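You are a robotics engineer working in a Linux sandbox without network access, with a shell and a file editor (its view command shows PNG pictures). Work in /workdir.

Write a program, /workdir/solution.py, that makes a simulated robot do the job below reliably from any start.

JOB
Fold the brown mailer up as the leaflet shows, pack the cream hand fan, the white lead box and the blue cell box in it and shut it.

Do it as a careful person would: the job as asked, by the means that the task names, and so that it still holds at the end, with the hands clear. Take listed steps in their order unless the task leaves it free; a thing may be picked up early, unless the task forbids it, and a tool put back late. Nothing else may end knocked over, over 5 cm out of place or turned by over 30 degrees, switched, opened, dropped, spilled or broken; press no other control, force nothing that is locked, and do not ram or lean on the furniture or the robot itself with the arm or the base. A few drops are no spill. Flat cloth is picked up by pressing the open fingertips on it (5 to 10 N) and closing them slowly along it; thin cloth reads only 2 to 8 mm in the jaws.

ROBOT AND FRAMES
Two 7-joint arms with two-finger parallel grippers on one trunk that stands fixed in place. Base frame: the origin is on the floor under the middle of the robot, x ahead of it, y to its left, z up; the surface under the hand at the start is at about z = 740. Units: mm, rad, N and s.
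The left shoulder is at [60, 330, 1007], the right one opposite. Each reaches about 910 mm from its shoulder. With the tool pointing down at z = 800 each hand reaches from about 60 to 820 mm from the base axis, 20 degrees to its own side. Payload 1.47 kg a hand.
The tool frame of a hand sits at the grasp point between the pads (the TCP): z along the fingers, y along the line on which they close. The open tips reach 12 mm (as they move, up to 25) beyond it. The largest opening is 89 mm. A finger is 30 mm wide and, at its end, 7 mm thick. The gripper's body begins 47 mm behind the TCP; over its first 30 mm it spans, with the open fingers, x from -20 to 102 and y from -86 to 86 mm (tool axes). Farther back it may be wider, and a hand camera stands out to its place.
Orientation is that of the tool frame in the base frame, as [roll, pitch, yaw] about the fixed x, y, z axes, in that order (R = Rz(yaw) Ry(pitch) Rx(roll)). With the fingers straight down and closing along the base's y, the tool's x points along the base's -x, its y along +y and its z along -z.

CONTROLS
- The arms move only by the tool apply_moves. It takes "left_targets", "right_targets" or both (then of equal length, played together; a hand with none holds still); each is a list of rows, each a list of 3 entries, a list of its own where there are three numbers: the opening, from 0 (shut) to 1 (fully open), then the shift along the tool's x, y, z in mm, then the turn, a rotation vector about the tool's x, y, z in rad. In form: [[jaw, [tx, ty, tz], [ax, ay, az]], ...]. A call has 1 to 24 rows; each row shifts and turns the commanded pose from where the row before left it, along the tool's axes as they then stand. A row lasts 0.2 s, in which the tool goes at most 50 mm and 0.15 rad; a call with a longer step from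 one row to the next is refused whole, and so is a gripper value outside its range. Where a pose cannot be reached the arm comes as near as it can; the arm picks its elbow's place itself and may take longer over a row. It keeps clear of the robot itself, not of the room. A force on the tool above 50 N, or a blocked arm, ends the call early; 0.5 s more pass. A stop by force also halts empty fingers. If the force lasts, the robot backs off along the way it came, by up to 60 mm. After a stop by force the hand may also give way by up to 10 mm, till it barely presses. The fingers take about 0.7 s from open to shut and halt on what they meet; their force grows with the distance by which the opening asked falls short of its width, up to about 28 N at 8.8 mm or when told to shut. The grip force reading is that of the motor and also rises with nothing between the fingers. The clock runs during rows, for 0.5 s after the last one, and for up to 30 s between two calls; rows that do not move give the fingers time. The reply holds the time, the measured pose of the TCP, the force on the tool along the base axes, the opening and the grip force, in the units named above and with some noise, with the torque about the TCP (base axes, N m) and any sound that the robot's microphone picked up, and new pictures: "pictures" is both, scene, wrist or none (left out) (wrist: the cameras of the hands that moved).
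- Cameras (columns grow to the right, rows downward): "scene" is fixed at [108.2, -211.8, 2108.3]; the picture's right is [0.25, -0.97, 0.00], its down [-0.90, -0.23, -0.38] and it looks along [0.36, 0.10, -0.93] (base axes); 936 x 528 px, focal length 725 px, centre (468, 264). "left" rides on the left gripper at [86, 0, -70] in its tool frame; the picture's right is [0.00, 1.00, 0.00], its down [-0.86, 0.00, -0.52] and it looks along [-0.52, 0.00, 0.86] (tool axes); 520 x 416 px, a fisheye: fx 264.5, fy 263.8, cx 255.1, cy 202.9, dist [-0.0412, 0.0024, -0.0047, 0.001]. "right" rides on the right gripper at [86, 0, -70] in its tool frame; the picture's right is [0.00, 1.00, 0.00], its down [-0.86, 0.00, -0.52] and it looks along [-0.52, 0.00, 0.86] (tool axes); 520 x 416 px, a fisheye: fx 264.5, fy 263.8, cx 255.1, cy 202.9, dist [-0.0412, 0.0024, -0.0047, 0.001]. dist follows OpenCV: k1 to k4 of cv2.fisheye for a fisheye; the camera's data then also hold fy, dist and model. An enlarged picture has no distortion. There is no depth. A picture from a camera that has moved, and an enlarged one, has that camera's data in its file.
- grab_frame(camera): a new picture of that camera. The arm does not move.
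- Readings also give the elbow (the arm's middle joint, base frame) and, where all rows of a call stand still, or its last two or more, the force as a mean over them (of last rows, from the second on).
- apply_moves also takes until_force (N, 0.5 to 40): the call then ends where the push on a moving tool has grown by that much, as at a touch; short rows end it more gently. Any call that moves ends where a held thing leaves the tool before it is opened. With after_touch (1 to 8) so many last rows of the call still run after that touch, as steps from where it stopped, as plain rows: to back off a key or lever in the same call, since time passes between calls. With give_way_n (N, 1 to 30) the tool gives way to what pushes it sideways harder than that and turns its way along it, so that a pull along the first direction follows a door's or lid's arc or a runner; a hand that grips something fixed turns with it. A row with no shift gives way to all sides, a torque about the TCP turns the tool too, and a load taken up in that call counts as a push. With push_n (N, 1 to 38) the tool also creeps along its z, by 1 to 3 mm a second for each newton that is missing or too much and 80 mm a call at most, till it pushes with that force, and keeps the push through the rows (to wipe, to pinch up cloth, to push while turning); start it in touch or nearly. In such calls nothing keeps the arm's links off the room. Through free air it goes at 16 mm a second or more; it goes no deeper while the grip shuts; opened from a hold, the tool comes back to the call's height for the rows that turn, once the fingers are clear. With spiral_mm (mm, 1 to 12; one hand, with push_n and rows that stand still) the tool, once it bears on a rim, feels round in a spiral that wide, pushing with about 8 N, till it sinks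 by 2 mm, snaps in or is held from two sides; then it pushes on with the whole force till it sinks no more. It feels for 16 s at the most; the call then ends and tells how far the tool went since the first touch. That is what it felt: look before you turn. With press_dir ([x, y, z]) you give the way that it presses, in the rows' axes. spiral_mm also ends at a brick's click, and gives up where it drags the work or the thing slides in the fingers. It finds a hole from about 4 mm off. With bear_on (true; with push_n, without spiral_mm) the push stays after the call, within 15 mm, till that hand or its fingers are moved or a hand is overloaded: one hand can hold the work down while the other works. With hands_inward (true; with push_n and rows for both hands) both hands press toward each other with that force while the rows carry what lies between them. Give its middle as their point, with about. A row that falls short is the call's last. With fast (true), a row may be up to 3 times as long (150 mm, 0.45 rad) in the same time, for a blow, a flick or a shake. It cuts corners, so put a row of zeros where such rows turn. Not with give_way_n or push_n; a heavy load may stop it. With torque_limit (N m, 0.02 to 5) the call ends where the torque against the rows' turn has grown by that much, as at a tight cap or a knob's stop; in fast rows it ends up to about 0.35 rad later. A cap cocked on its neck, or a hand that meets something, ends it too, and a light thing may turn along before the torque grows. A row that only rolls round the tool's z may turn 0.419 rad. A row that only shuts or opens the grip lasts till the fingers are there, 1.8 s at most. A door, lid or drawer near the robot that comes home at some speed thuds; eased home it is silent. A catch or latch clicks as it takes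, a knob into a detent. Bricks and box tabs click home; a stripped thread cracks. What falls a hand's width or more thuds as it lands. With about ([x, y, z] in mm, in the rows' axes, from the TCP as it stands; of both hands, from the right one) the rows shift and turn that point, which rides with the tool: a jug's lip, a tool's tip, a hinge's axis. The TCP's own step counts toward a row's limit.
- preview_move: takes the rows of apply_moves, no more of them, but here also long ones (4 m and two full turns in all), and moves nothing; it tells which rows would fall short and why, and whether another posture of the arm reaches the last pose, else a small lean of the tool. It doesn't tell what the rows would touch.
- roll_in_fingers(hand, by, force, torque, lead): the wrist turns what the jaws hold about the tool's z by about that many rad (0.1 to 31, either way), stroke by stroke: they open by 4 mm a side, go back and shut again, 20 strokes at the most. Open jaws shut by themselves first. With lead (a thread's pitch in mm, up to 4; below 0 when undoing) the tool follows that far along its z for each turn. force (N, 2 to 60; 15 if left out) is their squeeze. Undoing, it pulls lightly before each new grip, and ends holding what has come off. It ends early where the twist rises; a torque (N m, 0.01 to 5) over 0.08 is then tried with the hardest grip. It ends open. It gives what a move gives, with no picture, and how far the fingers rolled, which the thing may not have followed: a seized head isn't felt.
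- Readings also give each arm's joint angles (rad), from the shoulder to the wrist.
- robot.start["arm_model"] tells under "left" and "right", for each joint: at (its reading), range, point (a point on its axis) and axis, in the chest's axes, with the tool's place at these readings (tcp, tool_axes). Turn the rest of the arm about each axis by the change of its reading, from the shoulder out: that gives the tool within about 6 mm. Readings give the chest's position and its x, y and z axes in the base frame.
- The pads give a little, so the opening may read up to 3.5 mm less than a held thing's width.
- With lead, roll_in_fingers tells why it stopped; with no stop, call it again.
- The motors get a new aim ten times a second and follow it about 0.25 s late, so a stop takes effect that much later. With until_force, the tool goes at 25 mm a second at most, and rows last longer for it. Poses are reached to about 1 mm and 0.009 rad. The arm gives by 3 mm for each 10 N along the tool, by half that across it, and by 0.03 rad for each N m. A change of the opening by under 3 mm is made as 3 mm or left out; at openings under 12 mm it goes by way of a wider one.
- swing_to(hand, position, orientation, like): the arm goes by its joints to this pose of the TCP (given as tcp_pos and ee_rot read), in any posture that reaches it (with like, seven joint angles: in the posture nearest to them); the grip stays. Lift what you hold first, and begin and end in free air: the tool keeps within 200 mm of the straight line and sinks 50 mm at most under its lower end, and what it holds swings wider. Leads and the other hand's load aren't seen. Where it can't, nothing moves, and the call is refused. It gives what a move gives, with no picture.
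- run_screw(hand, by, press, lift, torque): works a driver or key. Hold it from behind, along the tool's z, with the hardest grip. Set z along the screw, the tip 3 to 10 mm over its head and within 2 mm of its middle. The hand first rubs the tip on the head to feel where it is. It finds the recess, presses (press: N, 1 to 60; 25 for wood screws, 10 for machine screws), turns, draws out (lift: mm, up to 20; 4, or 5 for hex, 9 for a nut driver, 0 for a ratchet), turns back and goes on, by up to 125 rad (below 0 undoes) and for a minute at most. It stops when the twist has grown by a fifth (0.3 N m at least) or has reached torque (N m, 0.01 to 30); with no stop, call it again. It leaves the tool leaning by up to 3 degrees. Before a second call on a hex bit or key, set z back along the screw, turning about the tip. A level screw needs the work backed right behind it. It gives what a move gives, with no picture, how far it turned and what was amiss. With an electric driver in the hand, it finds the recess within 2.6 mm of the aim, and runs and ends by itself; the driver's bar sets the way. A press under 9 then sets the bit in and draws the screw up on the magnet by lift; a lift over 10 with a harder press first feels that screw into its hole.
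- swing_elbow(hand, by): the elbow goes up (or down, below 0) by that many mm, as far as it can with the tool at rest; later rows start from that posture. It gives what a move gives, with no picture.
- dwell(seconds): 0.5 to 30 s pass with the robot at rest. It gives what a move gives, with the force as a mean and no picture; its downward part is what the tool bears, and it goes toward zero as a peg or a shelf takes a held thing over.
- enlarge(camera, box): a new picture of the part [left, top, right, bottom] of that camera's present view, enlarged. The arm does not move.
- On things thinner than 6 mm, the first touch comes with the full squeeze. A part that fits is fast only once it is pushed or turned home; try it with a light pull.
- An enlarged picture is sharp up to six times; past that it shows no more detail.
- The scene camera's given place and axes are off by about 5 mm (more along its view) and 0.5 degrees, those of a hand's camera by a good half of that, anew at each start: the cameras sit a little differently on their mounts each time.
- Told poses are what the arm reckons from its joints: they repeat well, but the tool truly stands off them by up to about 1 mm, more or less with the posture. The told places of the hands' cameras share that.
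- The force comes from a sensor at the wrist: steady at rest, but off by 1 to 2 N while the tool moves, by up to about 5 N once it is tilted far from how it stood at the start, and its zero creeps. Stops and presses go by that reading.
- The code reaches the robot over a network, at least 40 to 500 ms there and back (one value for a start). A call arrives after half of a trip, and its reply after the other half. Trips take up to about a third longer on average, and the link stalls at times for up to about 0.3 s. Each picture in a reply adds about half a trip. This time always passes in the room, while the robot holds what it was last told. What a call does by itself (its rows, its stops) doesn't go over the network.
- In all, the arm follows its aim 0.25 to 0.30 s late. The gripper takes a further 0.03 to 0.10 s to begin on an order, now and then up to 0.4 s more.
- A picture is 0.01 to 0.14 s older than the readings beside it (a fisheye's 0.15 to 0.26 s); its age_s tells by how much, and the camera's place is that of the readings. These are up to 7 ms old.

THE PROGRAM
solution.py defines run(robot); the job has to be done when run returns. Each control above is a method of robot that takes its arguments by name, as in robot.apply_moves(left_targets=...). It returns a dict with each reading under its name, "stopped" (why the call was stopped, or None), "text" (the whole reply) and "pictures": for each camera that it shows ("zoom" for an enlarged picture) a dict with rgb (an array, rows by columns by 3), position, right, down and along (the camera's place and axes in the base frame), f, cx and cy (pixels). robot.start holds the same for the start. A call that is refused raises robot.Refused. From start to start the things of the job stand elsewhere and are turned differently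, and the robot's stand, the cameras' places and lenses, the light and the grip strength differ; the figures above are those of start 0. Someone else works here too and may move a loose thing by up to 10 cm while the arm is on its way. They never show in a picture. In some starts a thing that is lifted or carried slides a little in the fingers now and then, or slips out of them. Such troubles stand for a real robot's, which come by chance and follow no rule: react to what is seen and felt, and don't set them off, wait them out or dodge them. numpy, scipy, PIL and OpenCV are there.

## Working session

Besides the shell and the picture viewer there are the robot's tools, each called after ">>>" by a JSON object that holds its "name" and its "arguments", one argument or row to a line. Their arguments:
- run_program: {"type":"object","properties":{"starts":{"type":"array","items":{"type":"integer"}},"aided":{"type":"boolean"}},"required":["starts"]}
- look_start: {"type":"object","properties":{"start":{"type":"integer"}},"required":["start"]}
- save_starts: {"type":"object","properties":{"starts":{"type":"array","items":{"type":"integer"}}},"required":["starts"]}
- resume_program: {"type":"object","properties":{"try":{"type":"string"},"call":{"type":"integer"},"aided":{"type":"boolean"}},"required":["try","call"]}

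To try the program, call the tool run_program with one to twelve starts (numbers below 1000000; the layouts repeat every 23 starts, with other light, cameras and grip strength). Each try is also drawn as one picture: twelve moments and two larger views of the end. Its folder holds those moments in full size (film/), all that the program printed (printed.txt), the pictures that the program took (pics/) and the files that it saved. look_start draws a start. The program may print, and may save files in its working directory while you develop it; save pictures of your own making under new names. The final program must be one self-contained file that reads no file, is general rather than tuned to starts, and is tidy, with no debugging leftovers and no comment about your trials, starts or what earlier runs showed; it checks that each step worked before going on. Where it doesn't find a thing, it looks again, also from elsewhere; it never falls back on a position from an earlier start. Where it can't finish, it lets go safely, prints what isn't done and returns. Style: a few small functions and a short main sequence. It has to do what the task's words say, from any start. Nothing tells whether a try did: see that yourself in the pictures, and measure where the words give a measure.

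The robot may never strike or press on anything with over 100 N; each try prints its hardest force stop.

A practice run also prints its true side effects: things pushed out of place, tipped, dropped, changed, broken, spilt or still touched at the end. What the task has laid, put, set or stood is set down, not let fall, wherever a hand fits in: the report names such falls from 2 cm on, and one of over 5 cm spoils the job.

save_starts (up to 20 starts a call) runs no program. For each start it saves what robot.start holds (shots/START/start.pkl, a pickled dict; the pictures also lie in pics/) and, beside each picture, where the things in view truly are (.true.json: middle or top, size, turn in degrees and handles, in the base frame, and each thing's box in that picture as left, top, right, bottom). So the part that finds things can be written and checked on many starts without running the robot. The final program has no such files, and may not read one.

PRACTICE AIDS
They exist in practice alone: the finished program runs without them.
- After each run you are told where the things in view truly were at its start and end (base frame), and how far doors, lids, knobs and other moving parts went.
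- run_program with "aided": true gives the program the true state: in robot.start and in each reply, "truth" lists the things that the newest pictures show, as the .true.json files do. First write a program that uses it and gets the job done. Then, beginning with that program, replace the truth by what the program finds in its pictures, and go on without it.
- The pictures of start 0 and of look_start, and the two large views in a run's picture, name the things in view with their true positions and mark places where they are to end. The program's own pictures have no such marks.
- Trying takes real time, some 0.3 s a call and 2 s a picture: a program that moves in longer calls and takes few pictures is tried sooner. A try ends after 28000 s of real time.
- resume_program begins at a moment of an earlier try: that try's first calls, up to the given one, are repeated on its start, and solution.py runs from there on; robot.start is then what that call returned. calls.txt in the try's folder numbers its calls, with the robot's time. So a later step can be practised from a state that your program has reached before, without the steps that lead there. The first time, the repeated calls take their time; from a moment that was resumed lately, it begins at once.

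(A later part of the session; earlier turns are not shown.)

View /workdir/dev/ends.png

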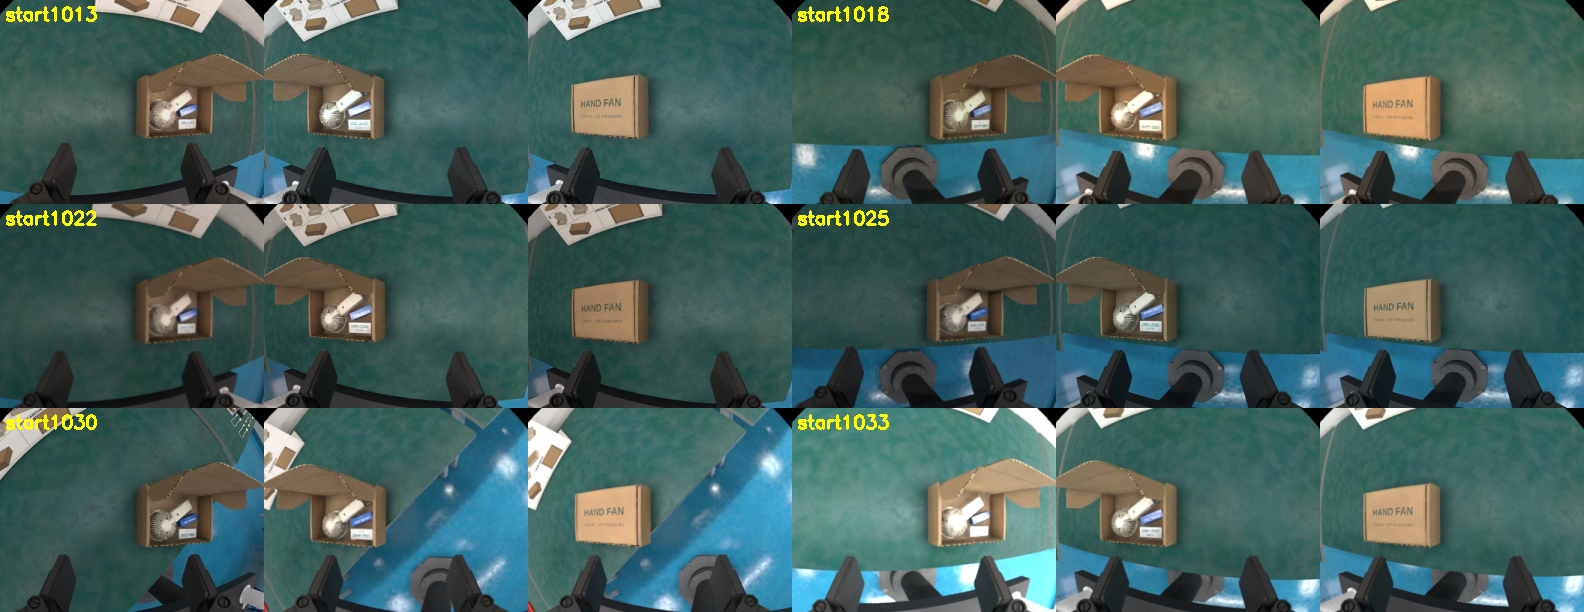

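View /workdir/dev/leaf.png

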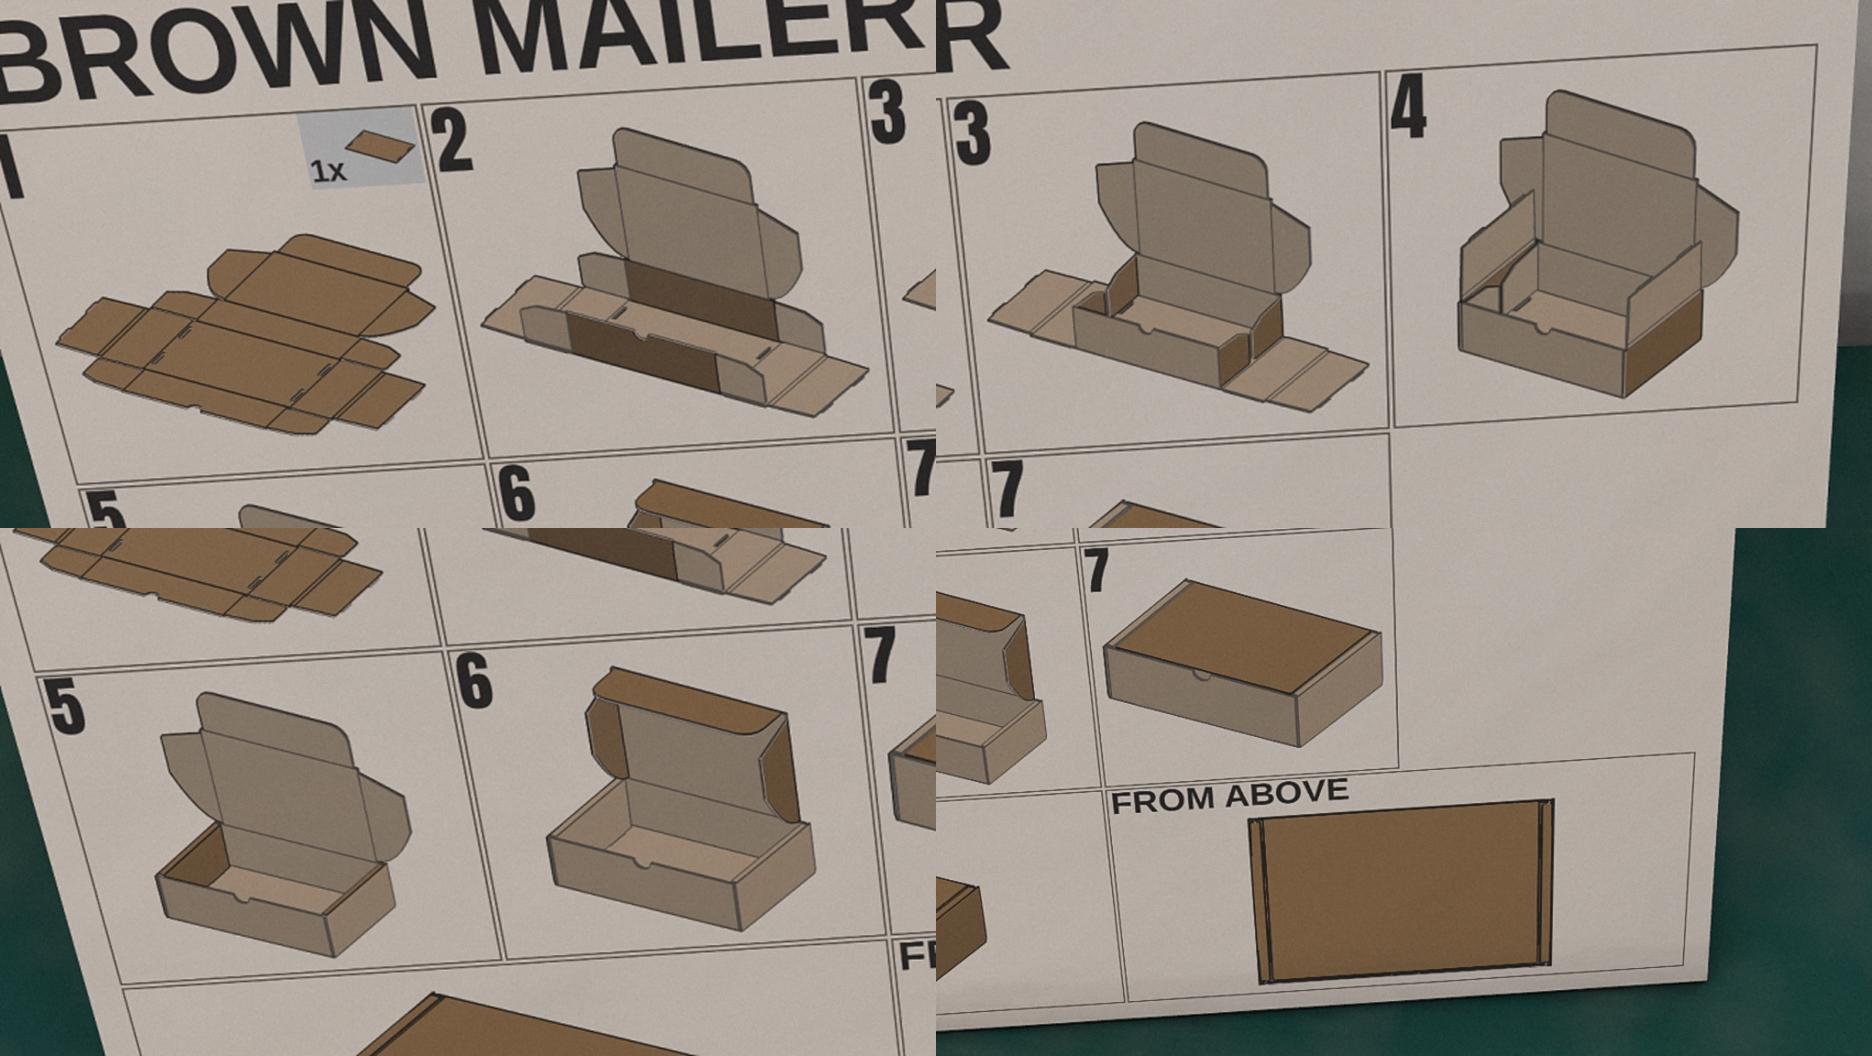

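>>> {"name": "run_program", "arguments": {
  "starts": [2300,2302,2303,2304,2305,2307]
}}

```text
start 2300: the program ran to its end; ended at 598 s after 252 calls; force stops 0; side effects: none; picture: runs/094_start2300/film.png
truly, at the start (base frame, mm): brown mailer middle [495.0, -149.0, 741.0], turned -64.0 degrees; cream hand fan middle [517.0, 300.0, 761.0], turned -126.0 degrees; brown mailer inside top [499.0, -148.0, 743.0], turned -64.0 degrees; white lead box middle [481.0, -486.0, 750.0], turned -179.0 degrees; blue cell box middle [610.0, -476.0, 751.0], turned -173.0 degrees; brown mailer left inner wall middle [396.0, 54.0, 741.0], turned to 0.0 degrees (shut 90.0, open 0.0); brown mailer left wall top middle [412.0, 21.0, 741.0], turned to 0.0 degrees (shut 90.0, open 0.0); brown mailer left outer wall middle [428.0, -12.0, 741.0], turned to 0.0 degrees (shut 90.0, open 0.0); brown mailer right front ear middle [463.0, -332.0, 741.0], turned to -0.0 degrees (shut 90.0, open 0.0); brown mailer left front ear middle [331.0, -63.0, 741.0], turned to -0.0 degrees (shut 90.0, open 0.0); brown mailer left back ear middle [528.0, 33.0, 741.0], turned to 0.0 degrees (shut 90.0, open 0.0); brown mailer right wall top middle [579.0, -320.0, 741.0], turned to 0.0 degrees (shut 90.0, open 0.0); brown mailer right inner wall middle [595.0, -353.0, 741.0], turned to 0.0 degrees (shut 90.0, open 0.0); brown mailer right outer wall middle [562.0, -286.0, 741.0], turned to 0.0 degrees (shut 90.0, open 0.0); brown mailer front wall middle [396.0, -198.0, 741.0], turned to 0.0 degrees (shut 90.0, open 0.0); brown mailer left lid wing middle [636.0, 67.0, 741.0], turned to 0.0 degrees (shut 90.0, open 0.0)
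truly, at the end (base frame, mm): brown mailer middle [450.0, 3.0, 741.0], turned -89.0 degrees; brown mailer right wall top middle [452.0, -112.0, 810.0], turned to 86.8 degrees (shut 90.0, open 0.0); brown mailer left wall top middle [448.0, 118.0, 810.0], turned to 86.9 degrees (shut 90.0, open 0.0); brown mailer right outer wall middle [453.0, -115.0, 776.0], turned to 89.6 degrees (shut 90.0, open 0.0); brown mailer right lid wing middle [451.0, -101.0, 782.0], turned to 95.7 degrees (shut 90.0, open 0.0); brown mailer left outer wall middle [448.0, 122.0, 776.0], turned to 89.6 degrees (shut 90.0, open 0.0); brown mailer right inner wall middle [452.0, -108.0, 776.0], turned to 92.6 degrees (shut 90.0, open 0.0); brown mailer left lid wing middle [447.0, 105.0, 782.0], turned to 100.8 degrees (shut 90.0, open 0.0); brown mailer left inner wall middle [448.0, 114.0, 776.0], turned to 92.5 degrees (shut 90.0, open 0.0); brown mailer lid middle [450.0, 3.0, 808.0], turned to 90.5 degrees (shut 90.0, open 0.0); brown mailer front wall middle [373.0, 1.0, 775.0], turned to 89.3 degrees (shut 90.0, open 0.0); brown mailer tuck flap middle [376.0, 2.0, 775.0], turned to 89.2 degrees (shut 90.0, open 0.0); brown mailer back wall middle [526.0, 5.0, 776.0], turned to 91.0 degrees (shut 90.0, open 0.0)
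truly, parts that move: brown mailer left inner wall turns from 90 (shut) to 0 (open) degrees: 0 at the start, 0 to 107.1 on the way, 92.5 at the end; brown mailer left wall top turns from 90 (shut) to 0 (open) degrees: 0 at the start, 0 to 99 on the way, 86.9 at the end; brown mailer left outer wall turns from 90 (shut) to 0 (open) degrees: 0 at the start, -0.1 to 90.2 on the way, 89.6 at the end; brown mailer right front ear turns from 90 (shut) to 0 (open) degrees: -0 at the start, -15 to 157.8 on the way, 89.6 at the end; brown mailer left front ear turns from 90 (shut) to 0 (open) degrees: -0 at the start, -15 to 159.1 on the way, 89.6 at the end; brown mailer left back ear turns from 90 (shut) to 0 (open) degrees: 0 at the start, -75 to 157.2 on the way, 89.7 at the end; brown mailer right wall top turns from 90 (shut) to 0 (open) degrees: 0 at the start, 0 to 99 on the way, 86.8 at the end; brown mailer right inner wall turns from 90 (shut) to 0 (open) degrees: 0 at the start, 0 to 108.2 on the way, 92.6 at the end

start 2302: the program ran to its end; ended at 599 s after 260 calls; force stops 0; side effects: none; picture: runs/094_start2302/film.png
truly, at the start (base frame, mm): brown mailer middle [479.0, -7.0, 741.0], turned -65.0 degrees; cream hand fan middle [599.0, 348.0, 761.0], turned -94.0 degrees; brown mailer inside top [483.0, -6.0, 743.0], turned -65.0 degrees; white lead box middle [365.0, -250.0, 750.0], turned -66.0 degrees; blue cell box middle [475.0, -414.0, 751.0], turned -85.0 degrees; brown mailer left outer wall middle [414.0, 131.0, 741.0], turned to 0.0 degrees (shut 90.0, open 0.0); brown mailer left wall top middle [398.0, 164.0, 741.0], turned to 0.0 degrees (shut 90.0, open 0.0); brown mailer right front ear middle [444.0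, -190.0, 741.0], turned to -0.0 degrees (shut 90.0, open 0.0); brown mailer left back ear middle [514.0, 175.0, 741.0], turned to 0.0 degrees (shut 90.0, open 0.0); brown mailer left inner wall middle [383.0, 198.0, 741.0], turned to 0.0 degrees (shut 90.0, open 0.0); brown mailer left front ear middle [316.0, 82.0, 741.0], turned to -0.0 degrees (shut 90.0, open 0.0); brown mailer back wall middle [579.0, 40.0, 741.0], turned to -0.0 degrees (shut 90.0, open 0.0); brown mailer right outer wall middle [544.0, -145.0, 741.0], turned to 0.0 degrees (shut 90.0, open 0.0); brown mailer right wall top middle [560.0, -179.0, 741.0], turned to 0.0 degrees (shut 90.0, open 0.0); brown mailer front wall middle [379.0, -54.0, 741.0], turned to 0.0 degrees (shut 90.0, open 0.0); brown mailer right inner wall middle [576.0, -213.0, 741.0], turned to 0.0 degrees (shut 90.0, open 0.0)
truly, at the end (base frame, mm): brown mailer right wall top middle [464.0, -109.0, 810.0], turned to 87.4 degrees (shut 90.0, open 0.0); brown mailer left wall top middle [456.0, 121.0, 810.0], turned to 86.3 degrees (shut 90.0, open 0.0); brown mailer right outer wall middle [464.0, -113.0, 776.0], turned to 89.6 degrees (shut 90.0, open 0.0); brown mailer right lid wing middle [462.0, -99.0, 782.0], turned to 95.8 degrees (shut 90.0, open 0.0); brown mailer left outer wall middle [456.0, 124.0, 776.0], turned to 89.6 degrees (shut 90.0, open 0.0); brown mailer left lid wing middle [455.0, 108.0, 782.0], turned to 99.9 degrees (shut 90.0, open 0.0); brown mailer right inner wall middle [464.0, -106.0, 776.0], turned to 92.0 degrees (shut 90.0, open 0.0); brown mailer left inner wall middle [456.0, 117.0, 776.0], turned to 93.1 degrees (shut 90.0, open 0.0); brown mailer lid middle [460.0, 6.0, 808.0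], turned to 90.3 degrees (shut 90.0, open 0.0); brown mailer tuck flap middle [386.0, 3.0, 775.0], turned to 89.3 degrees (shut 90.0, open 0.0); brown mailer front wall middle [383.0, 3.0, 775.0], turned to 89.2 degrees (shut 90.0, open 0.0); brown mailer back wall middle [536.0, 8.0, 776.0], turned to 91.0 degrees (shut 90.0, open 0.0)
truly, parts that move: brown mailer left outer wall turns from 90 (shut) to 0 (open) degrees: 0 at the start, -0.1 to 90.1 on the way, 89.6 at the end; brown mailer left wall top turns from 90 (shut) to 0 (open) degrees: 0 at the start, 0 to 99 on the way, 86.3 at the end; brown mailer right front ear turns from 90 (shut) to 0 (open) degrees: -0 at the start, -18.2 to 157.2 on the way, 89.6 at the end; brown mailer left back ear turns from 90 (shut) to 0 (open) degrees: 0 at the start, -73.2 to 158.5 on the way, 89.7 at the end; brown mailer left inner wall turns from 90 (shut) to 0 (open) degrees: 0 at the start, 0 to 108.5 on the way, 93.1 at the end; brown mailer left front ear turns from 90 (shut) to 0 (open) degrees: -0 at the start, -18.2 to 158.2 on the way, 89.6 at the end; brown mailer back wall turns from 90 (shut) to 0 (open) degrees: -0 at the start, -0 to 160.7 on the way, 91 at the end; brown mailer right outer wall turns from 90 (shut) to 0 (open) degrees: 0 at the start, -0.1 to 90.1 on the way, 89.6 at the end

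start 2303: the program ran to its end; ended at 640 s after 300 calls; force stops 0; side effects: none; picture: runs/094_start2303/film.png
truly, at the start (base frame, mm): brown mailer middle [428.0, -12.0, 741.0], turned -78.0 degrees; cream hand fan middle [591.0, 342.0, 761.0], turned -105.0 degrees; brown mailer inside top [432.0, -11.0, 743.0], turned -78.0 degrees; white lead box middle [666.0, -202.0, 750.0], turned 45.0 degrees; blue cell box middle [502.0, -318.0, 751.0], turned -153.0 degrees; brown mailer right inner wall middle [476.0, -233.0, 741.0], turned to 0.0 degrees (shut 90.0, open 0.0); brown mailer right wall top middle [468.0, -197.0, 741.0], turned to 0.0 degrees (shut 90.0, open 0.0); brown mailer right back ear middle [567.0, -135.0, 741.0], turned to 0.0 degrees (shut 90.0, open 0.0); brown mailer right outer wall middle [461.0, -161.0, 741.0], turned to 0.0 degrees (shut 90.0, open 0.0); brown mailer left wall top middle [388.0, 174.0, 741.0], turned to 0.0 degrees (shut 90.0, open 0.0); brown mailer left outer wall middle [396.0, 137.0, 741.0], turned to 0.0 degrees (shut 90.0, open 0.0); brown mailer right front ear middle [353.0, -181.0, 741.0], turned to -0.0 degrees (shut 90.0, open 0.0); brown mailer left inner wall middle [381.0, 210.0, 741.0], turned to 0.0 degrees (shut 90.0, open 0.0); brown mailer left back ear middle [504.0, 158.0, 741.0], turned to 0.0 degrees (shut 90.0, open 0.0); brown mailer right lid wing middle [673.0, -95.0, 741.0], turned to 0.0 degrees (shut 90.0, open 0.0); brown mailer left front ear middle [290.0, 112.0, 741.0], turned to -0.0 degrees (shut 90.0, open 0.0)
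truly, at the end (base frame, mm): brown mailer right wall top middle [462.0, -110.0, 810.0], turned to 86.1 degrees (shut 90.0, open 0.0); brown mailer left wall top middle [457.0, 120.0, 810.0], turned to 87.3 degrees (shut 90.0, open 0.0); brown mailer right outer wall middle [462.0, -114.0, 776.0], turned to 89.6 degrees (shut 90.0, open 0.0); brown mailer right lid wing middle [460.0, -100.0, 782.0], turned to 95.5 degrees (shut 90.0, open 0.0); brown mailer left outer wall middle [457.0, 123.0, 776.0], turned to 89.6 degrees (shut 90.0, open 0.0); brown mailer right inner wall middle [462.0, -107.0, 776.0], turned to 93.2 degrees (shut 90.0, open 0.0); brown mailer left lid wing middle [456.0, 106.0, 782.0], turned to 103.0 degrees (shut 90.0, open 0.0); brown mailer left inner wall middle [457.0, 116.0, 776.0], turned to 92.1 degrees (shut 90.0, open 0.0); brown mailer lid middle [460.0, 5.0, 807.0], turned to 90.5 degrees (shut 90.0, open 0.0); brown mailer front wall middle [383.0, 3.0, 775.0], turned to 89.2 degrees (shut 90.0, open 0.0); brown mailer tuck flap middle [386.0, 3.0, 775.0], turned to 89.2 degrees (shut 90.0, open 0.0); brown mailer back wall middle [535.0, 6.0, 776.0], turned to 91.1 degrees (shut 90.0, open 0.0)
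truly, parts that move: brown mailer right inner wall turns from 90 (shut) to 0 (open) degrees: 0 at the start, 0 to 108.4 on the way, 93.2 at the end; brown mailer right wall top turns from 90 (shut) to 0 (open) degrees: 0 at the start, 0 to 98.7 on the way, 86.1 at the end; brown mailer right back ear turns from 90 (shut) to 0 (open) degrees: 0 at the start, -73.8 to 165 on the way, 89.7 at the end; brown mailer right outer wall turns from 90 (shut) to 0 (open) degrees: 0 at the start, -0.2 to 90.1 on the way, 89.6 at the end; brown mailer left wall top turns from 90 (shut) to 0 (open) degrees: 0 at the start, 0 to 99.1 on the way, 87.3 at the end; brown mailer left outer wall turns from 90 (shut) to 0 (open) degrees: 0 at the start, -0.1 to 90.1 on the way, 89.6 at the end; brown mailer right front ear turns from 90 (shut) to 0 (open) degrees: -0 at the start, -16.8 to 157.3 on the way, 89.6 at the end; brown mailer left inner wall turns from 90 (shut) to 0 (open) degrees: 0 at the start, 0 to 107.6 on the way, 92.1 at the end

start 2304: the program ran to its end; ended at 970 s after 384 calls; force stops 0; side effects: none; picture: runs/094_start2304/film.png
truly, at the start (base frame, mm): brown mailer middle [452.0, 93.0, 741.0], turned -78.0 degrees; cream hand fan middle [442.0, 408.0, 761.0], turned -61.0 degrees; brown mailer inside top [456.0, 94.0, 743.0], turned -78.0 degrees; white lead box middle [655.0, -174.0, 750.0], turned -120.0 degrees; blue cell box middle [484.0, -258.0, 751.0], turned -162.0 degrees; brown mailer left outer wall middle [420.0, 242.0, 741.0], turned to 0.0 degrees (shut 90.0, open 0.0); brown mailer left back ear middle [528.0, 262.0, 741.0], turned to 0.0 degrees (shut 90.0, open 0.0); brown mailer left wall top middle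 [413.0, 279.0, 741.0], turned to 0.0 degrees (shut 90.0, open 0.0); brown mailer left inner wall middle [405.0, 315.0, 741.0], turned to 0.0 degrees (shut 90.0, open 0.0); brown mailer back wall middle [560.0, 116.0, 741.0], turned to -0.0 degrees (shut 90.0, open 0.0); brown mailer left front ear middle [314.0, 217.0, 741.0], turned to -0.0 degrees (shut 90.0, open 0.0); brown mailer front wall middle [344.0, 70.0, 741.0], turned to 0.0 degrees (shut 90.0, open 0.0); brown mailer left lid wing middle [642.0, 269.0, 741.0], turned to 0.0 degrees (shut 90.0, open 0.0); brown mailer lid middle [667.0, 138.0, 741.0], turned to -0.0 degrees (shut 90.0, open 0.0); brown mailer right inner wall middle [499.0, -129.0, 741.0], turned to 0.0 degrees (shut 90.0, open 0.0); brown mailer right wall top middle [491.0, -93.0, 741.0], turned to 0.0 degrees (shut 90.0, open 0.0)
truly, at the end (base frame, mm): brown mailer middle [472.0, 5.0, 741.0], turned -88.0 degrees; cream hand fan middle [442.0, 437.0, 761.0], turned -61.0 degrees; brown mailer inside top [476.0, 5.0, 743.0], turned -88.0 degrees; white lead box middle [659.0, -338.0, 750.0], turned -120.0 degrees; blue cell box middle [484.0, -360.0, 751.0], turned -162.0 degrees; brown mailer left lid wing middle [552.0, 141.0, 887.0], turned to 1.0 degrees (shut 90.0, open 0.0); brown mailer right lid wing middle [561.0, -125.0, 887.0], turned to 0.9 degrees (shut 90.0, open 0.0); brown mailer tuck flap middle [564.0, 8.0, 989.0], turned to 0.0 degrees (shut 90.0, open 0.0); brown mailer left front ear middle [415.0, 124.0, 782.0], turned to 80.4 degrees (shut 90.0, open 0.0); brown mailer right front ear middle [421.0, -127.0, 782.0], turned to 62.8 degrees (shut 90.0, open 0.0); brown mailer right inner wall middle [480.0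, -215.0, 762.0], turned to -0.4 degrees (shut 90.0, open 0.0); brown mailer left inner wall middle [464.0, 232.0, 744.0], turned to 1.0 degrees (shut 90.0, open 0.0); brown mailer lid middle [557.0, 8.0, 884.0], turned to -0.4 degrees (shut 90.0, open 0.0); brown mailer left back ear middle [512.0, 127.0, 776.0], turned to 80.9 degrees (shut 90.0, open 0.0); brown mailer left wall top middle [465.0, 195.0, 742.0], turned to 0.9 degrees (shut 90.0, open 0.0); brown mailer right wall top middle [479.0, -184.0, 743.0], turned to 31.4 degrees (shut 90.0, open 0.0)
truly, parts that move: brown mailer left outer wall turns from 90 (shut) to 0 (open) degrees: 0 at the start, -0.1 to 7.8 on the way, 0.5 at the end; brown mailer left back ear turns from 90 (shut) to 0 (open) degrees: 0 at the start, -73.9 to 157.3 on the way, 80.9 at the end; brown mailer left wall top turns from 90 (shut) to 0 (open) degrees: 0 at the start, 0 to 4.8 on the way, 0.9 at the end; brown mailer left inner wall turns from 90 (shut) to 0 (open) degrees: 0 at the start, 0 to 4.3 on the way, 1 at the end; brown mailer back wall turns from 90 (shut) to 0 (open) degrees: -0 at the start, -0 to 160.9 on the way, 86.8 at the end; brown mailer left front ear turns from 90 (shut) to 0 (open) degrees: -0 at the start, -17.3 to 158.2 on the way, 80.4 at the end; brown mailer front wall turns from 90 (shut) to 0 (open) degrees: 0 at the start, 0 to 143.1 on the way, 74 at the end; brown mailer left lid wing turns from 90 (shut) to 0 (open) degrees: 0 at the start, 0 to 1.5 on the way, 1 at the end
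Stopped: could not fold the right side. Not done: lock sides, pack items, bend lid flaps, shut lid

start 2305: the program ran to its end; ended at 594 s after 260 calls; force stops 0; side effects: none; picture: runs/094_start2305/film.png
truly, at the start (base frame, mm): brown mailer middle [514.0, 52.0, 741.0], turned -69.0 degrees; cream hand fan middle [646.0, 377.0, 761.0], turned -78.0 degrees; brown mailer inside top [518.0, 54.0, 743.0], turned -69.0 degrees; white lead box middle [451.0, -251.0, 750.0], turned 117.0 degrees; blue cell box middle [658.0, -346.0, 751.0], turned -169.0 degrees; brown mailer left outer wall middle [458.0, 194.0, 741.0], turned to 0.0 degrees (shut 90.0, open 0.0); brown mailer left front ear middle [358.0, 152.0, 741.0], turned to -0.0 degrees (shut 90.0, open 0.0); brown mailer left wall top middle [445.0, 229.0, 741.0], turned to 0.0 degrees (shut 90.0, open 0.0); brown mailer left inner wall middle [432.0, 263.0, 741.0], turned to 0.0 degrees (shut 90.0, open 0.0); brown mailer front wall middle [411.0, 12.0, 741.0], turned to 0.0 degrees (shut 90.0, open 0.0); brown mailer left back ear middle [561.0, 232.0, 741.0], turned to 0.0 degrees (shut 90.0, open 0.0); brown mailer back wall middle [617.0, 92.0, 741.0], turned to -0.0 degrees (shut 90.0, open 0.0); brown mailer right front ear middle [467.0, -127.0, 741.0], turned to -0.0 degrees (shut 90.0, open 0.0); brown mailer right outer wall middle [569.0, -90.0, 741.0], turned to 0.0 degrees (shut 90.0, open 0.0); brown mailer right wall top middle [583.0, -125.0, 741.0], turned to 0.0 degrees (shut 90.0, open 0.0); brown mailer right inner wall middle [596.0, -159.0, 741.0], turned to 0.0 degrees (shut 90.0, open 0.0)
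truly, at the end (base frame, mm): brown mailer right wall top middle [450.0, -112.0, 810.0], turned to 86.3 degrees (shut 90.0, open 0.0); brown mailer left wall top middle [441.0, 118.0, 810.0], turned to 86.8 degrees (shut 90.0, open 0.0); brown mailer right lid wing middle [449.0, -102.0, 782.0], turned to 93.9 degrees (shut 90.0, open 0.0); brown mailer right outer wall middle [450.0, -116.0, 776.0], turned to 89.6 degrees (shut 90.0, open 0.0); brown mailer left outer wall middle [441.0, 121.0, 776.0], turned to 89.6 degrees (shut 90.0, open 0.0); brown mailer left lid wing middle [440.0, 106.0, 782.0], turned to 97.9 degrees (shut 90.0, open 0.0); brown mailer right inner wall middle [450.0, -108.0, 776.0], turned to 93.1 degrees (shut 90.0, open 0.0); brown mailer left inner wall middle [441.0, 114.0, 776.0], turned to 92.6 degrees (shut 90.0, open 0.0); brown mailer lid middle [446.0, 3.0, 808.0], turned to 90.3 degrees (shut 90.0, open 0.0); brown mailer front wall middle [369.0, 0.0, 775.0], turned to 89.2 degrees (shut 90.0, open 0.0); brown mailer back wall middle [521.0, 6.0, 776.0], turned to 90.9 degrees (shut 90.0, open 0.0)
truly, parts that move: brown mailer left outer wall turns from 90 (shut) to 0 (open) degrees: 0 at the start, -0.1 to 90.2 on the way, 89.6 at the end; brown mailer left front ear turns from 90 (shut) to 0 (open) degrees: -0 at the start, -16 to 159.5 on the way, 89.6 at the end; brown mailer left wall top turns from 90 (shut) to 0 (open) degrees: 0 at the start, 0 to 99.1 on the way, 86.8 at the end; brown mailer left inner wall turns from 90 (shut) to 0 (open) degrees: 0 at the start, 0 to 108.7 on the way, 92.6 at the end; brown mailer front wall turns from 90 (shut) to 0 (open) degrees: 0 at the start, 0 to 142.6 on the way, 89.2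 at the end; brown mailer left back ear turns from 90 (shut) to 0 (open) degrees: 0 at the start, -74.5 to 157.3 on the way, 89.7 at the end; brown mailer back wall turns from 90 (shut) to 0 (open) degrees: -0 at the start, -0.2 to 161.1 on the way, 90.9 at the end; brown mailer right front ear turns from 90 (shut) to 0 (open) degrees: -0 at the start, -16 to 157.8 on the way, 89.6 at the end

start 2307: the program ran to its end; ended at 648 s after 281 calls; force stops 0; side effects: none; picture: runs/094_start2307/film.png
truly, at the start (base frame, mm): brown mailer middle [495.0, 70.0, 741.0], turned -87.0 degrees; cream hand fan middle [539.0, 416.0, 761.0], turned -115.0 degrees; brown mailer inside top [499.0, 70.0, 743.0], turned -87.0 degrees; white lead box middle [433.0, -248.0, 750.0], turned 146.0 degrees; blue cell box middle [538.0, -222.0, 751.0], turned -4.0 degrees; brown mailer left front ear middle [377.0, 213.0, 741.0], turned to -0.0 degrees (shut 90.0, open 0.0); brown mailer left outer wall middle [486.0, 222.0, 741.0], turned to 0.0 degrees (shut 90.0, open 0.0); brown mailer left wall top middle [484.0, 260.0, 741.0], turned to 0.0 degrees (shut 90.0, open 0.0); brown mailer right inner wall middle [508.0, -156.0, 741.0], turned to 0.0 degrees (shut 90.0, open 0.0); brown mailer right wall top middle [506.0, -119.0, 741.0], turned to 0.0 degrees (shut 90.0, open 0.0); brown mailer right front ear middle [395.0, -86.0, 741.0], turned to -0.0 degrees (shut 90.0, open 0.0); brown mailer front wall middle [385.0, 64.0, 741.0], turned to 0.0 degrees (shut 90.0, open 0.0); brown mailer left inner wall middle [482.0, 296.0, 741.0], turned to 0.0 degrees (shut 90.0, open 0.0); brown mailer right outer wall middle [504.0, -82.0, 741.0], turned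 to 0.0 degrees (shut 90.0, open 0.0); brown mailer left back ear middle [595.0, 226.0, 741.0], turned to 0.0 degrees (shut 90.0, open 0.0); brown mailer back wall middle [606.0, 77.0, 741.0], turned to -0.0 degrees (shut 90.0, open 0.0)
truly, at the end (base frame, mm): brown mailer middle [453.0, 5.0, 741.0], turned -88.0 degrees; brown mailer right wall top middle [458.0, -110.0, 810.0], turned to 86.9 degrees (shut 90.0, open 0.0); brown mailer left wall top middle [448.0, 120.0, 810.0], turned to 87.1 degrees (shut 90.0, open 0.0); brown mailer right outer wall middle [458.0, -114.0, 776.0], turned to 89.6 degrees (shut 90.0, open 0.0); brown mailer right lid wing middle [456.0, -99.0, 782.0], turned to 96.1 degrees (shut 90.0, open 0.0); brown mailer left outer wall middle [447.0, 123.0, 776.0], turned to 89.6 degrees (shut 90.0, open 0.0); brown mailer left lid wing middle [447.0, 108.0, 782.0], turned to 98.3 degrees (shut 90.0, open 0.0); brown mailer right inner wall middle [457.0, -106.0, 776.0], turned to 92.5 degrees (shut 90.0, open 0.0); brown mailer left inner wall middle [448.0, 116.0, 776.0], turned to 92.3 degrees (shut 90.0, open 0.0); brown mailer lid middle [453.0, 5.0, 808.0], turned to 90.3 degrees (shut 90.0, open 0.0); brown mailer tuck flap middle [379.0, 2.0, 776.0], turned to 89.3 degrees (shut 90.0, open 0.0); brown mailer front wall middle [376.0, 2.0, 775.0], turned to 89.3 degrees (shut 90.0, open 0.0); brown mailer back wall middle [528.0, 8.0, 776.0], turned to 90.9 degrees (shut 90.0, open 0.0)
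truly, parts that move: brown mailer left front ear turns from 90 (shut) to 0 (open) degrees: -0 at the start, -19.4 to 158.5 on the way, 89.6 at the end; brown mailer left outer wall turns from 90 (shut) to 0 (open) degrees: 0 at the start, -0.1 to 90.1 on the way, 89.6 at the end; brown mailer left wall top turns from 90 (shut) to 0 (open) degrees: 0 at the start, 0 to 99.1 on the way, 87.1 at the end; brown mailer right inner wall turns from 90 (shut) to 0 (open) degrees: 0 at the start, 0 to 108.6 on the way, 92.5 at the end; brown mailer right wall top turns from 90 (shut) to 0 (open) degrees: 0 at the start, 0 to 98.7 on the way, 86.9 at the end; brown mailer right front ear turns from 90 (shut) to 0 (open) degrees: -0 at the start, -19.4 to 157.1 on the way, 89.6 at the end; brown mailer front wall turns from 90 (shut) to 0 (open) degrees: 0 at the start, 0 to 144 on the way, 89.3 at the end; brown mailer left inner wall turns from 90 (shut) to 0 (open) degrees: 0 at the start, 0 to 109.1 on the way, 92.3 at the end
```

```bash
cd /workdir; ls runs/094_start2304/film; ls runs/094_start2304/pics | grep -E "right.png" | tr '\n' ' '; awk '{printf "%s:%s ", $1,$2}' runs/094_start2304/calls.txt | cut -c1300-2300
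```

```text
00_0s.png
01_31s.png
02_68s.png
03_107s.png
04_157s.png
05_220s.png
06_316s.png
07_439s.png
08_604s.png
09_716s.png
10_836s.png
11_970s.png
000_right.png 008_right.png 013_right.png 018_right.png 031_right.png 034_right.png 043_right.png 046_right.png 060_right.png 075_right.png 091_right.png 112_right.png 116_right.png 149_right.png 171_right.png 192_right.png 219_right.png 224_right.png 228_right.png 254_right.png 259_right.png 264_right.png 290_right.png 294_right.png 299_right.png 324_right.png 329_right.png 333_right.png 359_right.png 363_right.png 367_right.png 393_right.png 397_right.png 401_right.png 427_right.png 431_right.png 435_right.png 46:317.0 147:322.3 148:325.2 149:327.1 150:328.3 151:333.2 152:334.9 153:336.3 154:337.8 155:340.8 156:341.8 157:342.8 158:345.2 159:350.1 160:351.6 161:353.0 162:355.9 163:357.6 164:360.0 165:361.9 166:362.9 167:365.6 168:368.9 169:369.8 170:371.3 171:375.2 172:382.0 173:387.0 174:388.0 175:390.1 176:391.4 177:392.6 178:393.9 179:397.1 180:398.5 181:399.5 182:400.9 183:411.2 184:412.2 185:413.1 186:414.0 187:425.1 188:426.1 189:427.1 190:428.0 191:439.0 192:440.5 193:441.9 194:445.0 195:446.7 196:448.3 197:450.0 198:451.1 199:453.0 200:456.5 201:457.3 202:458.8 203:462.7 204:469.8 205:474.6 206:475.5 207:477.6 208:478.9 209:479.9 210:481.2 211:484.4 212:485.7 213:486.7 214:488.1 215:499.3 216:500.3 217:501.3 218:502.2 219:513.0 220:513.9 221:514.9 222:515.8 223:526.5 224:528.0 225:529.5 226:533.1 227:535.6 228:537.3 229:539.1 230:540.2 231:542.1 232:545.4 233:546.3 234:547.8 235:552.0 236:558.9 237:563.7 238:564.7 239:566.8 240:568.0 241:569.2 242:570.5 243:573.6 244:574.9 245:575.9 24
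```

View /workdir/runs/094_start2304/film.png

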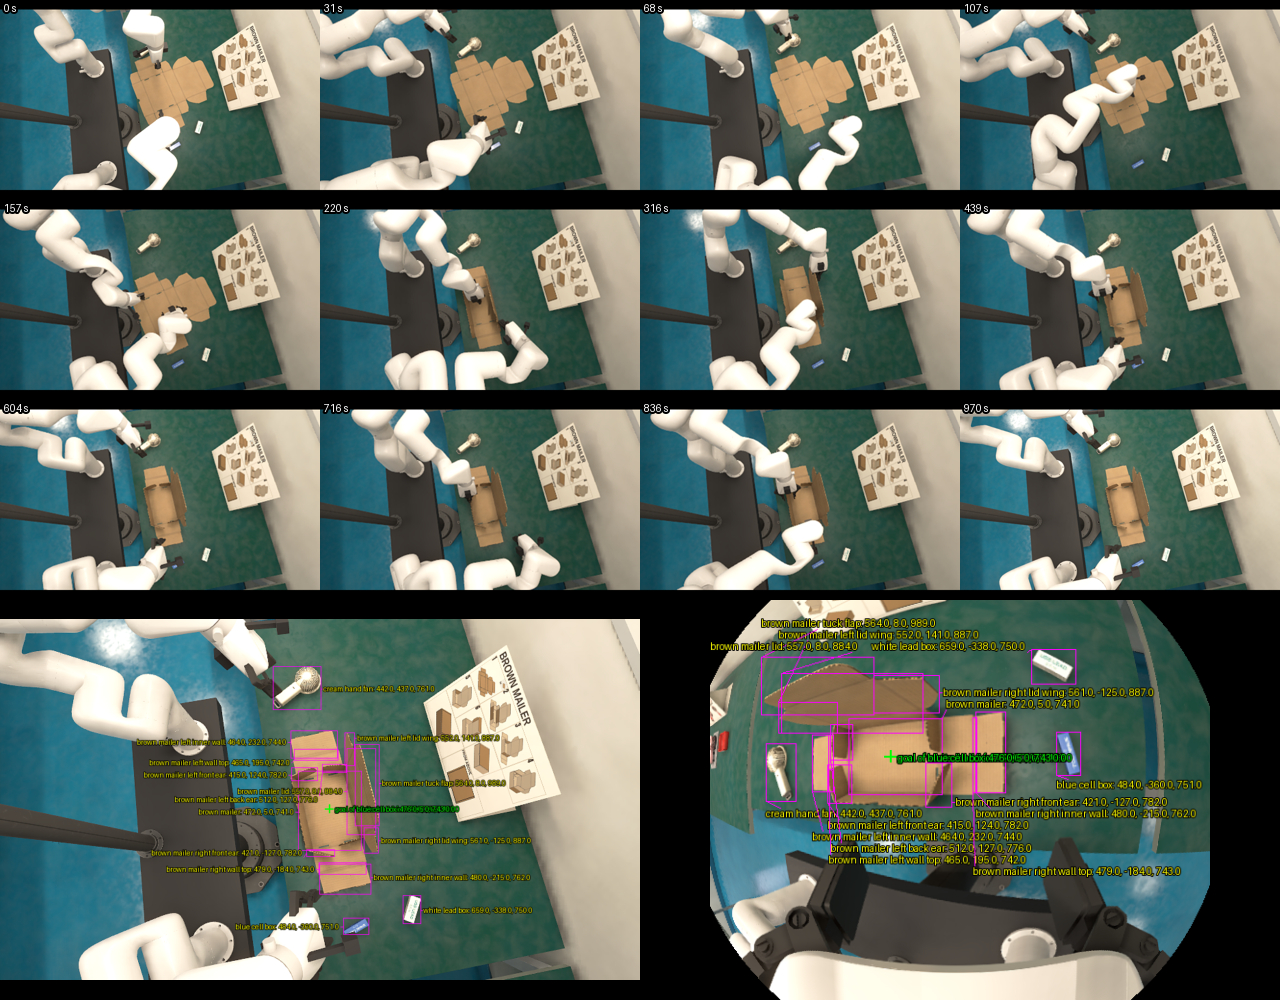

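```bash
cd /workdir; cat > dev/p/z_exp.py <<'E'
_fs, _n = fold_side, []
def fold_side(rig, s):
    _n.append(1)
    if len(_n) > 2: raise SystemExit
    _fs(rig, s)
E
dev/rp
```

```text
REPLAY = None
```

>>> {"name": "run_program", "arguments": {
  "starts": [2304],
  "aided": true
}}

```text
start 2304: the program ran to its end; ended at 673 s after 308 calls; force stops 0; side effects: none; picture: runs/095_start2304/film.png
truly, at the start (base frame, mm): brown mailer middle [452.0, 93.0, 741.0], turned -78.0 degrees; cream hand fan middle [442.0, 408.0, 761.0], turned -61.0 degrees; brown mailer inside top [456.0, 94.0, 743.0], turned -78.0 degrees; white lead box middle [655.0, -174.0, 750.0], turned -120.0 degrees; blue cell box middle [484.0, -258.0, 751.0], turned -162.0 degrees; brown mailer left outer wall middle [420.0, 242.0, 741.0], turned to 0.0 degrees (shut 90.0, open 0.0); brown mailer left back ear middle [528.0, 262.0, 741.0], turned to 0.0 degrees (shut 90.0, open 0.0); brown mailer left wall top middle [413.0, 279.0, 741.0], turned to 0.0 degrees (shut 90.0, open 0.0); brown mailer left inner wall middle [405.0, 315.0, 741.0], turned to 0.0 degrees (shut 90.0, open 0.0); brown mailer back wall middle [560.0, 116.0, 741.0], turned to -0.0 degrees (shut 90.0, open 0.0); brown mailer left front ear middle [314.0, 217.0, 741.0], turned to -0.0 degrees (shut 90.0, open 0.0); brown mailer front wall middle [344.0, 70.0, 741.0], turned to 0.0 degrees (shut 90.0, open 0.0); brown mailer left lid wing middle [642.0, 269.0, 741.0], turned to 0.0 degrees (shut 90.0, open 0.0); brown mailer lid middle [667.0, 138.0, 741.0], turned to -0.0 degrees (shut 90.0, open 0.0); brown mailer right inner wall middle [499.0, -129.0, 741.0], turned to 0.0 degrees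 (shut 90.0, open 0.0); brown mailer right wall top middle [491.0, -93.0, 741.0], turned to 0.0 degrees (shut 90.0, open 0.0)
truly, at the end (base frame, mm): brown mailer middle [450.0, 7.0, 741.0], turned -88.0 degrees; brown mailer right wall top middle [453.0, -108.0, 810.0], turned to 86.3 degrees (shut 90.0, open 0.0); brown mailer left wall top middle [446.0, 122.0, 810.0], turned to 86.4 degrees (shut 90.0, open 0.0); brown mailer right outer wall middle [454.0, -111.0, 776.0], turned to 89.6 degrees (shut 90.0, open 0.0); brown mailer left outer wall middle [446.0, 125.0, 776.0], turned to 89.6 degrees (shut 90.0, open 0.0); brown mailer right lid wing middle [452.0, -98.0, 782.0], turned to 94.3 degrees (shut 90.0, open 0.0); brown mailer left lid wing middle [445.0, 109.0, 782.0], turned to 101.1 degrees (shut 90.0, open 0.0); brown mailer right inner wall middle [453.0, -104.0, 776.0], turned to 93.1 degrees (shut 90.0, open 0.0); brown mailer left inner wall middle [446.0, 118.0, 776.0], turned to 93.0 degrees (shut 90.0, open 0.0); brown mailer lid middle [450.0, 7.0, 808.0], turned to 90.4 degrees (shut 90.0, open 0.0); brown mailer tuck flap middle [376.0, 5.0, 775.0], turned to 89.3 degrees (shut 90.0, open 0.0); brown mailer front wall middle [373.0, 4.0, 775.0], turned to 89.2 degrees (shut 90.0, open 0.0); brown mailer back wall middle [525.0, 10.0, 776.0], turned to 91.0 degrees (shut 90.0, open 0.0)
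truly, parts that move: brown mailer left outer wall turns from 90 (shut) to 0 (open) degrees: 0 at the start, -0.1 to 90.1 on the way, 89.6 at the end; brown mailer left back ear turns from 90 (shut) to 0 (open) degrees: 0 at the start, -74.7 to 157.6 on the way, 89.6 at the end; brown mailer left wall top turns from 90 (shut) to 0 (open) degrees: 0 at the start, 0 to 99 on the way, 86.4 at the end; brown mailer left inner wall turns from 90 (shut) to 0 (open) degrees: 0 at the start, 0 to 108 on the way, 93 at the end; brown mailer back wall turns from 90 (shut) to 0 (open) degrees: -0 at the start, -0 to 161.1 on the way, 91 at the end; brown mailer left front ear turns from 90 (shut) to 0 (open) degrees: -0 at the start, -17.5 to 158.3 on the way, 89.6 at the end; brown mailer front wall turns from 90 (shut) to 0 (open) degrees: 0 at the start, 0 to 143.3 on the way, 89.2 at the end; brown mailer left lid wing turns from 90 (shut) to 0 (open) degrees: 0 at the start, 0 to 172 on the way, 101.1 at the end
['== lead the tuck flap in'] 1246s real
```

```bash
cd /workdir; grep -E "LOOK|==" runs/095_start2304/log.txt | sed -n '/turn the right/,/fold the right/p' | cut -c1-220; dev/cut 095_start2304 "== fold the right side" "XXX" 70 220
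```

```text
== turn the right ears in
LOOK [450.9   6.8 -88.1] moved [-0.7 -0.8  0.1] miss 0.009 seen 0.98 l=-1 f=68 b=85 rfe=78 rbe=86 | true d=[0.8 0.1 0.1] t0 lfe=-3 rbe=87 rfe=80
== turn the left ears in
LOOK [451.4   6.7 -88.2] moved [ 0.2  0.5 -0.1] miss 0.010 seen 0.99 l=-1 f=67 b=80 lfe=82 lbe=82 | true d=[ 0.7 -0.4  0.2] t0 lbe=83 lfe=82 rbe=87 rfe=80
== fold the right side
== fold the right side
159 t352 pinch_front_wall:874 l[-41 -91 108] F[0 0 0] g70
160 t353 pinch_front_wall:875 l[-41 -76  47] F[-1  0 -1] g70
161 t354 pinch_front_wall:876 l[-38 -76  43] F[-1  1  2] g3
162 t358 straighten_back:989 r[ 61 125 101] F[3 1 1] g0
163 t359 straighten_back:990 r[ 61  99 109] F[0 1 0] g0
164 t361 straighten_back:991 r[231 129  99] F[0 1 0] g0
165 t363 fold_side:1009 r[307  -9 138] F[0 2 0] g0
166 t364 fold_side:1011 l[-54 -76  92] F[-1  0  0] g3
167 t366 fold_side:1012 r[217 -10  68] F[1 3 0] g0
168 t369 set_down:921 l[-38 -76  44] F[-1  0  2] g3 r[206 -10  71] F[ 1  2 -1] g0
169 t370 set_down:922 r[206  -9  71] F[ 1  2 -1] g0
slid 0.65
170 t372 fold_side:1015 l[-37 -75  43] F[-5 -4 17] g3
   snap d=[0.8 1.6 0.2] t0 bw=87 fw=90 lbe=82 lfe=81 rbe=87 rfe=87 riw=5 row=40 rwt=6
171 t377 fold_side:1017 r[134  -9 113] F[1 1 0] g0
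   snap d=[0.8 1.6 0.2] t0 bw=87 fw=90 lbe=82 lfe=81 rbe=89 rfe=90 riw=4 row=86 rwt=5
172 t384 fold_side:1021 r[ 77 -10  10] F[-2 -1  2] g0
   snap d=[0.8 1.6 0.2] t0 bw=87 fw=90 lbe=82 lfe=81 rbe=90 rfe=90 riw=61 row=90 rwt=99
173 t389 fold_side:1023 r[119 -12  20] F[-21  -3  -2] g0
174 t390 fold_side:1024 r[93 -9 18] F[0 0 0] g0
175 t392 fold_side:1025 r[170 -11 140] F[0 1 0] g0
176 t393 fold_side:1026 l[-39 -76  29] F[0 0 0] g50
177 t394 fold_side:1027 l[-39 -76 119] F[0 0 0] g50
LOOK [454.8  -7.2 -88.9] moved [14.   3.  -0.7] miss 0.008 seen 0.97 l=-2 f=85 b=88 ro=90 | true d=[ 0.8 -0.8 -0.1] t0 lfe=81 rbe=90 rfe=90 riw=100 row=90 rwt=79
183 t407 seat_tabs:1033 r[113 -11  82] F[0 0 0] g0
184 t409 seat_tabs:1034 r[113 -10  71] F[ 0 -1  2] g0 !! stopped in row 8 (right hand): touch
185 t410 seat_tabs:1035 r[174 -10 142] F[ 0  0 -1] g0
== fold the left side
186 t413 pinch_front_wall:874 r[ 40 -90 108] F[ 0  1 -1] g70
187 t414 pinch_front_wall:875 r[ 41 -76  47] F[ 0  1 -1] g70
188 t416 pinch_front_wall:876 r[ 39 -76  42] F[0 1 0] g3
189 t418 fold_side:1009 l[-306   -9  136] F[-1  0 -1] g0
190 t420 fold_side:1011 r[ 56 -76  66] F[ 0  1 -1] g3
191 t421 fold_side:1012 l[-216   -9   66] F[0 0 0] g0
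192 t424 set_down:921 l[-205   -9   69] F[-1  0 -2] g0 r[ 38 -75  43] F[1 1 2] g3
193 t424 set_down:922 l[-205   -9   69] F[-1  0 -1] g0
slid 0.2
194 t426 fold_side:1015 r[ 37 -75  41] F[ 2 -2 15] g3
   snap d=[ 0.8  1.2 -0.1] t0 fw=90 lbe=84 lfe=87 liw=6 low=39 lwt=6 rbe=90 rfe=90 riw=93 row=90 rwt=86
195 t430 fold_side:1017 l[-132   -9  112] F[-1  0  0] g0
   snap d=[ 0.8  1.2 -0.1] t0 fw=90 lbe=89 lfe=90 liw=4 low=86 lwt=5 rfe=90 riw=93 row=90 rwt=86
196 t437 fold_side:1021 l[-75 -10   9] F[1 0 1] g0
   snap d=[ 0.8  2.2 -0.1] t0 bw=88 fw=90 lbe=90 lfe=90 liw=61 low=90 lwt=99 rfe=90 riw=93 row=90 rwt=86
197 t442 fold_side:1023 l[-119  -12   20] F[20 -4 -4] g0
198 t443 fold_side:1024 l[-94  -9  16] F[ 0  0 -1] g0
199 t445 fold_side:1025 l[-170  -10  141] F[ 0  0 -1] g0
200 t447 fold_side:1026 r[ 39 -76  27] F[0 1 0] g50
201 t448 fold_side:1027 r[ 39 -77 116] F[0 1 0] g50
LOOK [455.7   8.3 -88.2] moved [-15.5   1.2   0.7] miss 0.007 seen 0.97 l=-0 f=90 b=89 lo=89 | true d=[0.3 0.3 0.2] t0 lbe=90 lfe=90 liw=100 low=90 lwt=79 rfe=90 rwt=86
207 t460 seat_tabs:1033 l[-113  -10   82] F[0 0 0] g0
208 t462 seat_tabs:1034 l[-113  -10   71] F[ 0 -1  1] g0 !! stopped in row 8 (left hand): touch
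209 t464 seat_tabs:1035 l[-175  -10  141] F[-1 -1  0] g0
== pack the cream hand fan
210 t466 pick:673 l[-422  -15  121] F[0 0 0] g62
sight cream hand fan left [444.2 434.7  29.3] 0.0155 0.982
sight cream hand fan left [ 450.7  435.8 -147. ] 0.524 0.98
211 t468 pick:677 l[-418  -14   66] F[0 0 0] g62
212 t471 pick:678 l[-419  -13   10] F[0 0 0] g62
sight cream hand fan left [445.2 435.1  29.7] 0.118 0.85
213 t472 pick:682 l[-419  -13    7] F[0 0 0] g36
214 t477 carry:701 l[ 8 16 95] F[ 0  0 -2] g36
   moved cream hand fan [ -7.6   4.6 109. ] yaw 120 tilt 13
215 t480 carry:703 l[ 7 17 24] F[ 0  0 -2] g36
   moved cream hand fan [-7.6  4.6 38. ] yaw 120 tilt 13
216 t482 carry:704 l[ 7 17 17] F[0 0 0] g36 !! stopped in row 5 (left hand): touch
   moved cream hand fan [-7.6  4.6 31. ] yaw 120 tilt 13
set down 5.88
217 t483 carry:708 l[ 8 16 17] F[0 0 0] g43
   moved cream hand fan [-9.5  7.6 24. ] yaw 120 tilt 2
```

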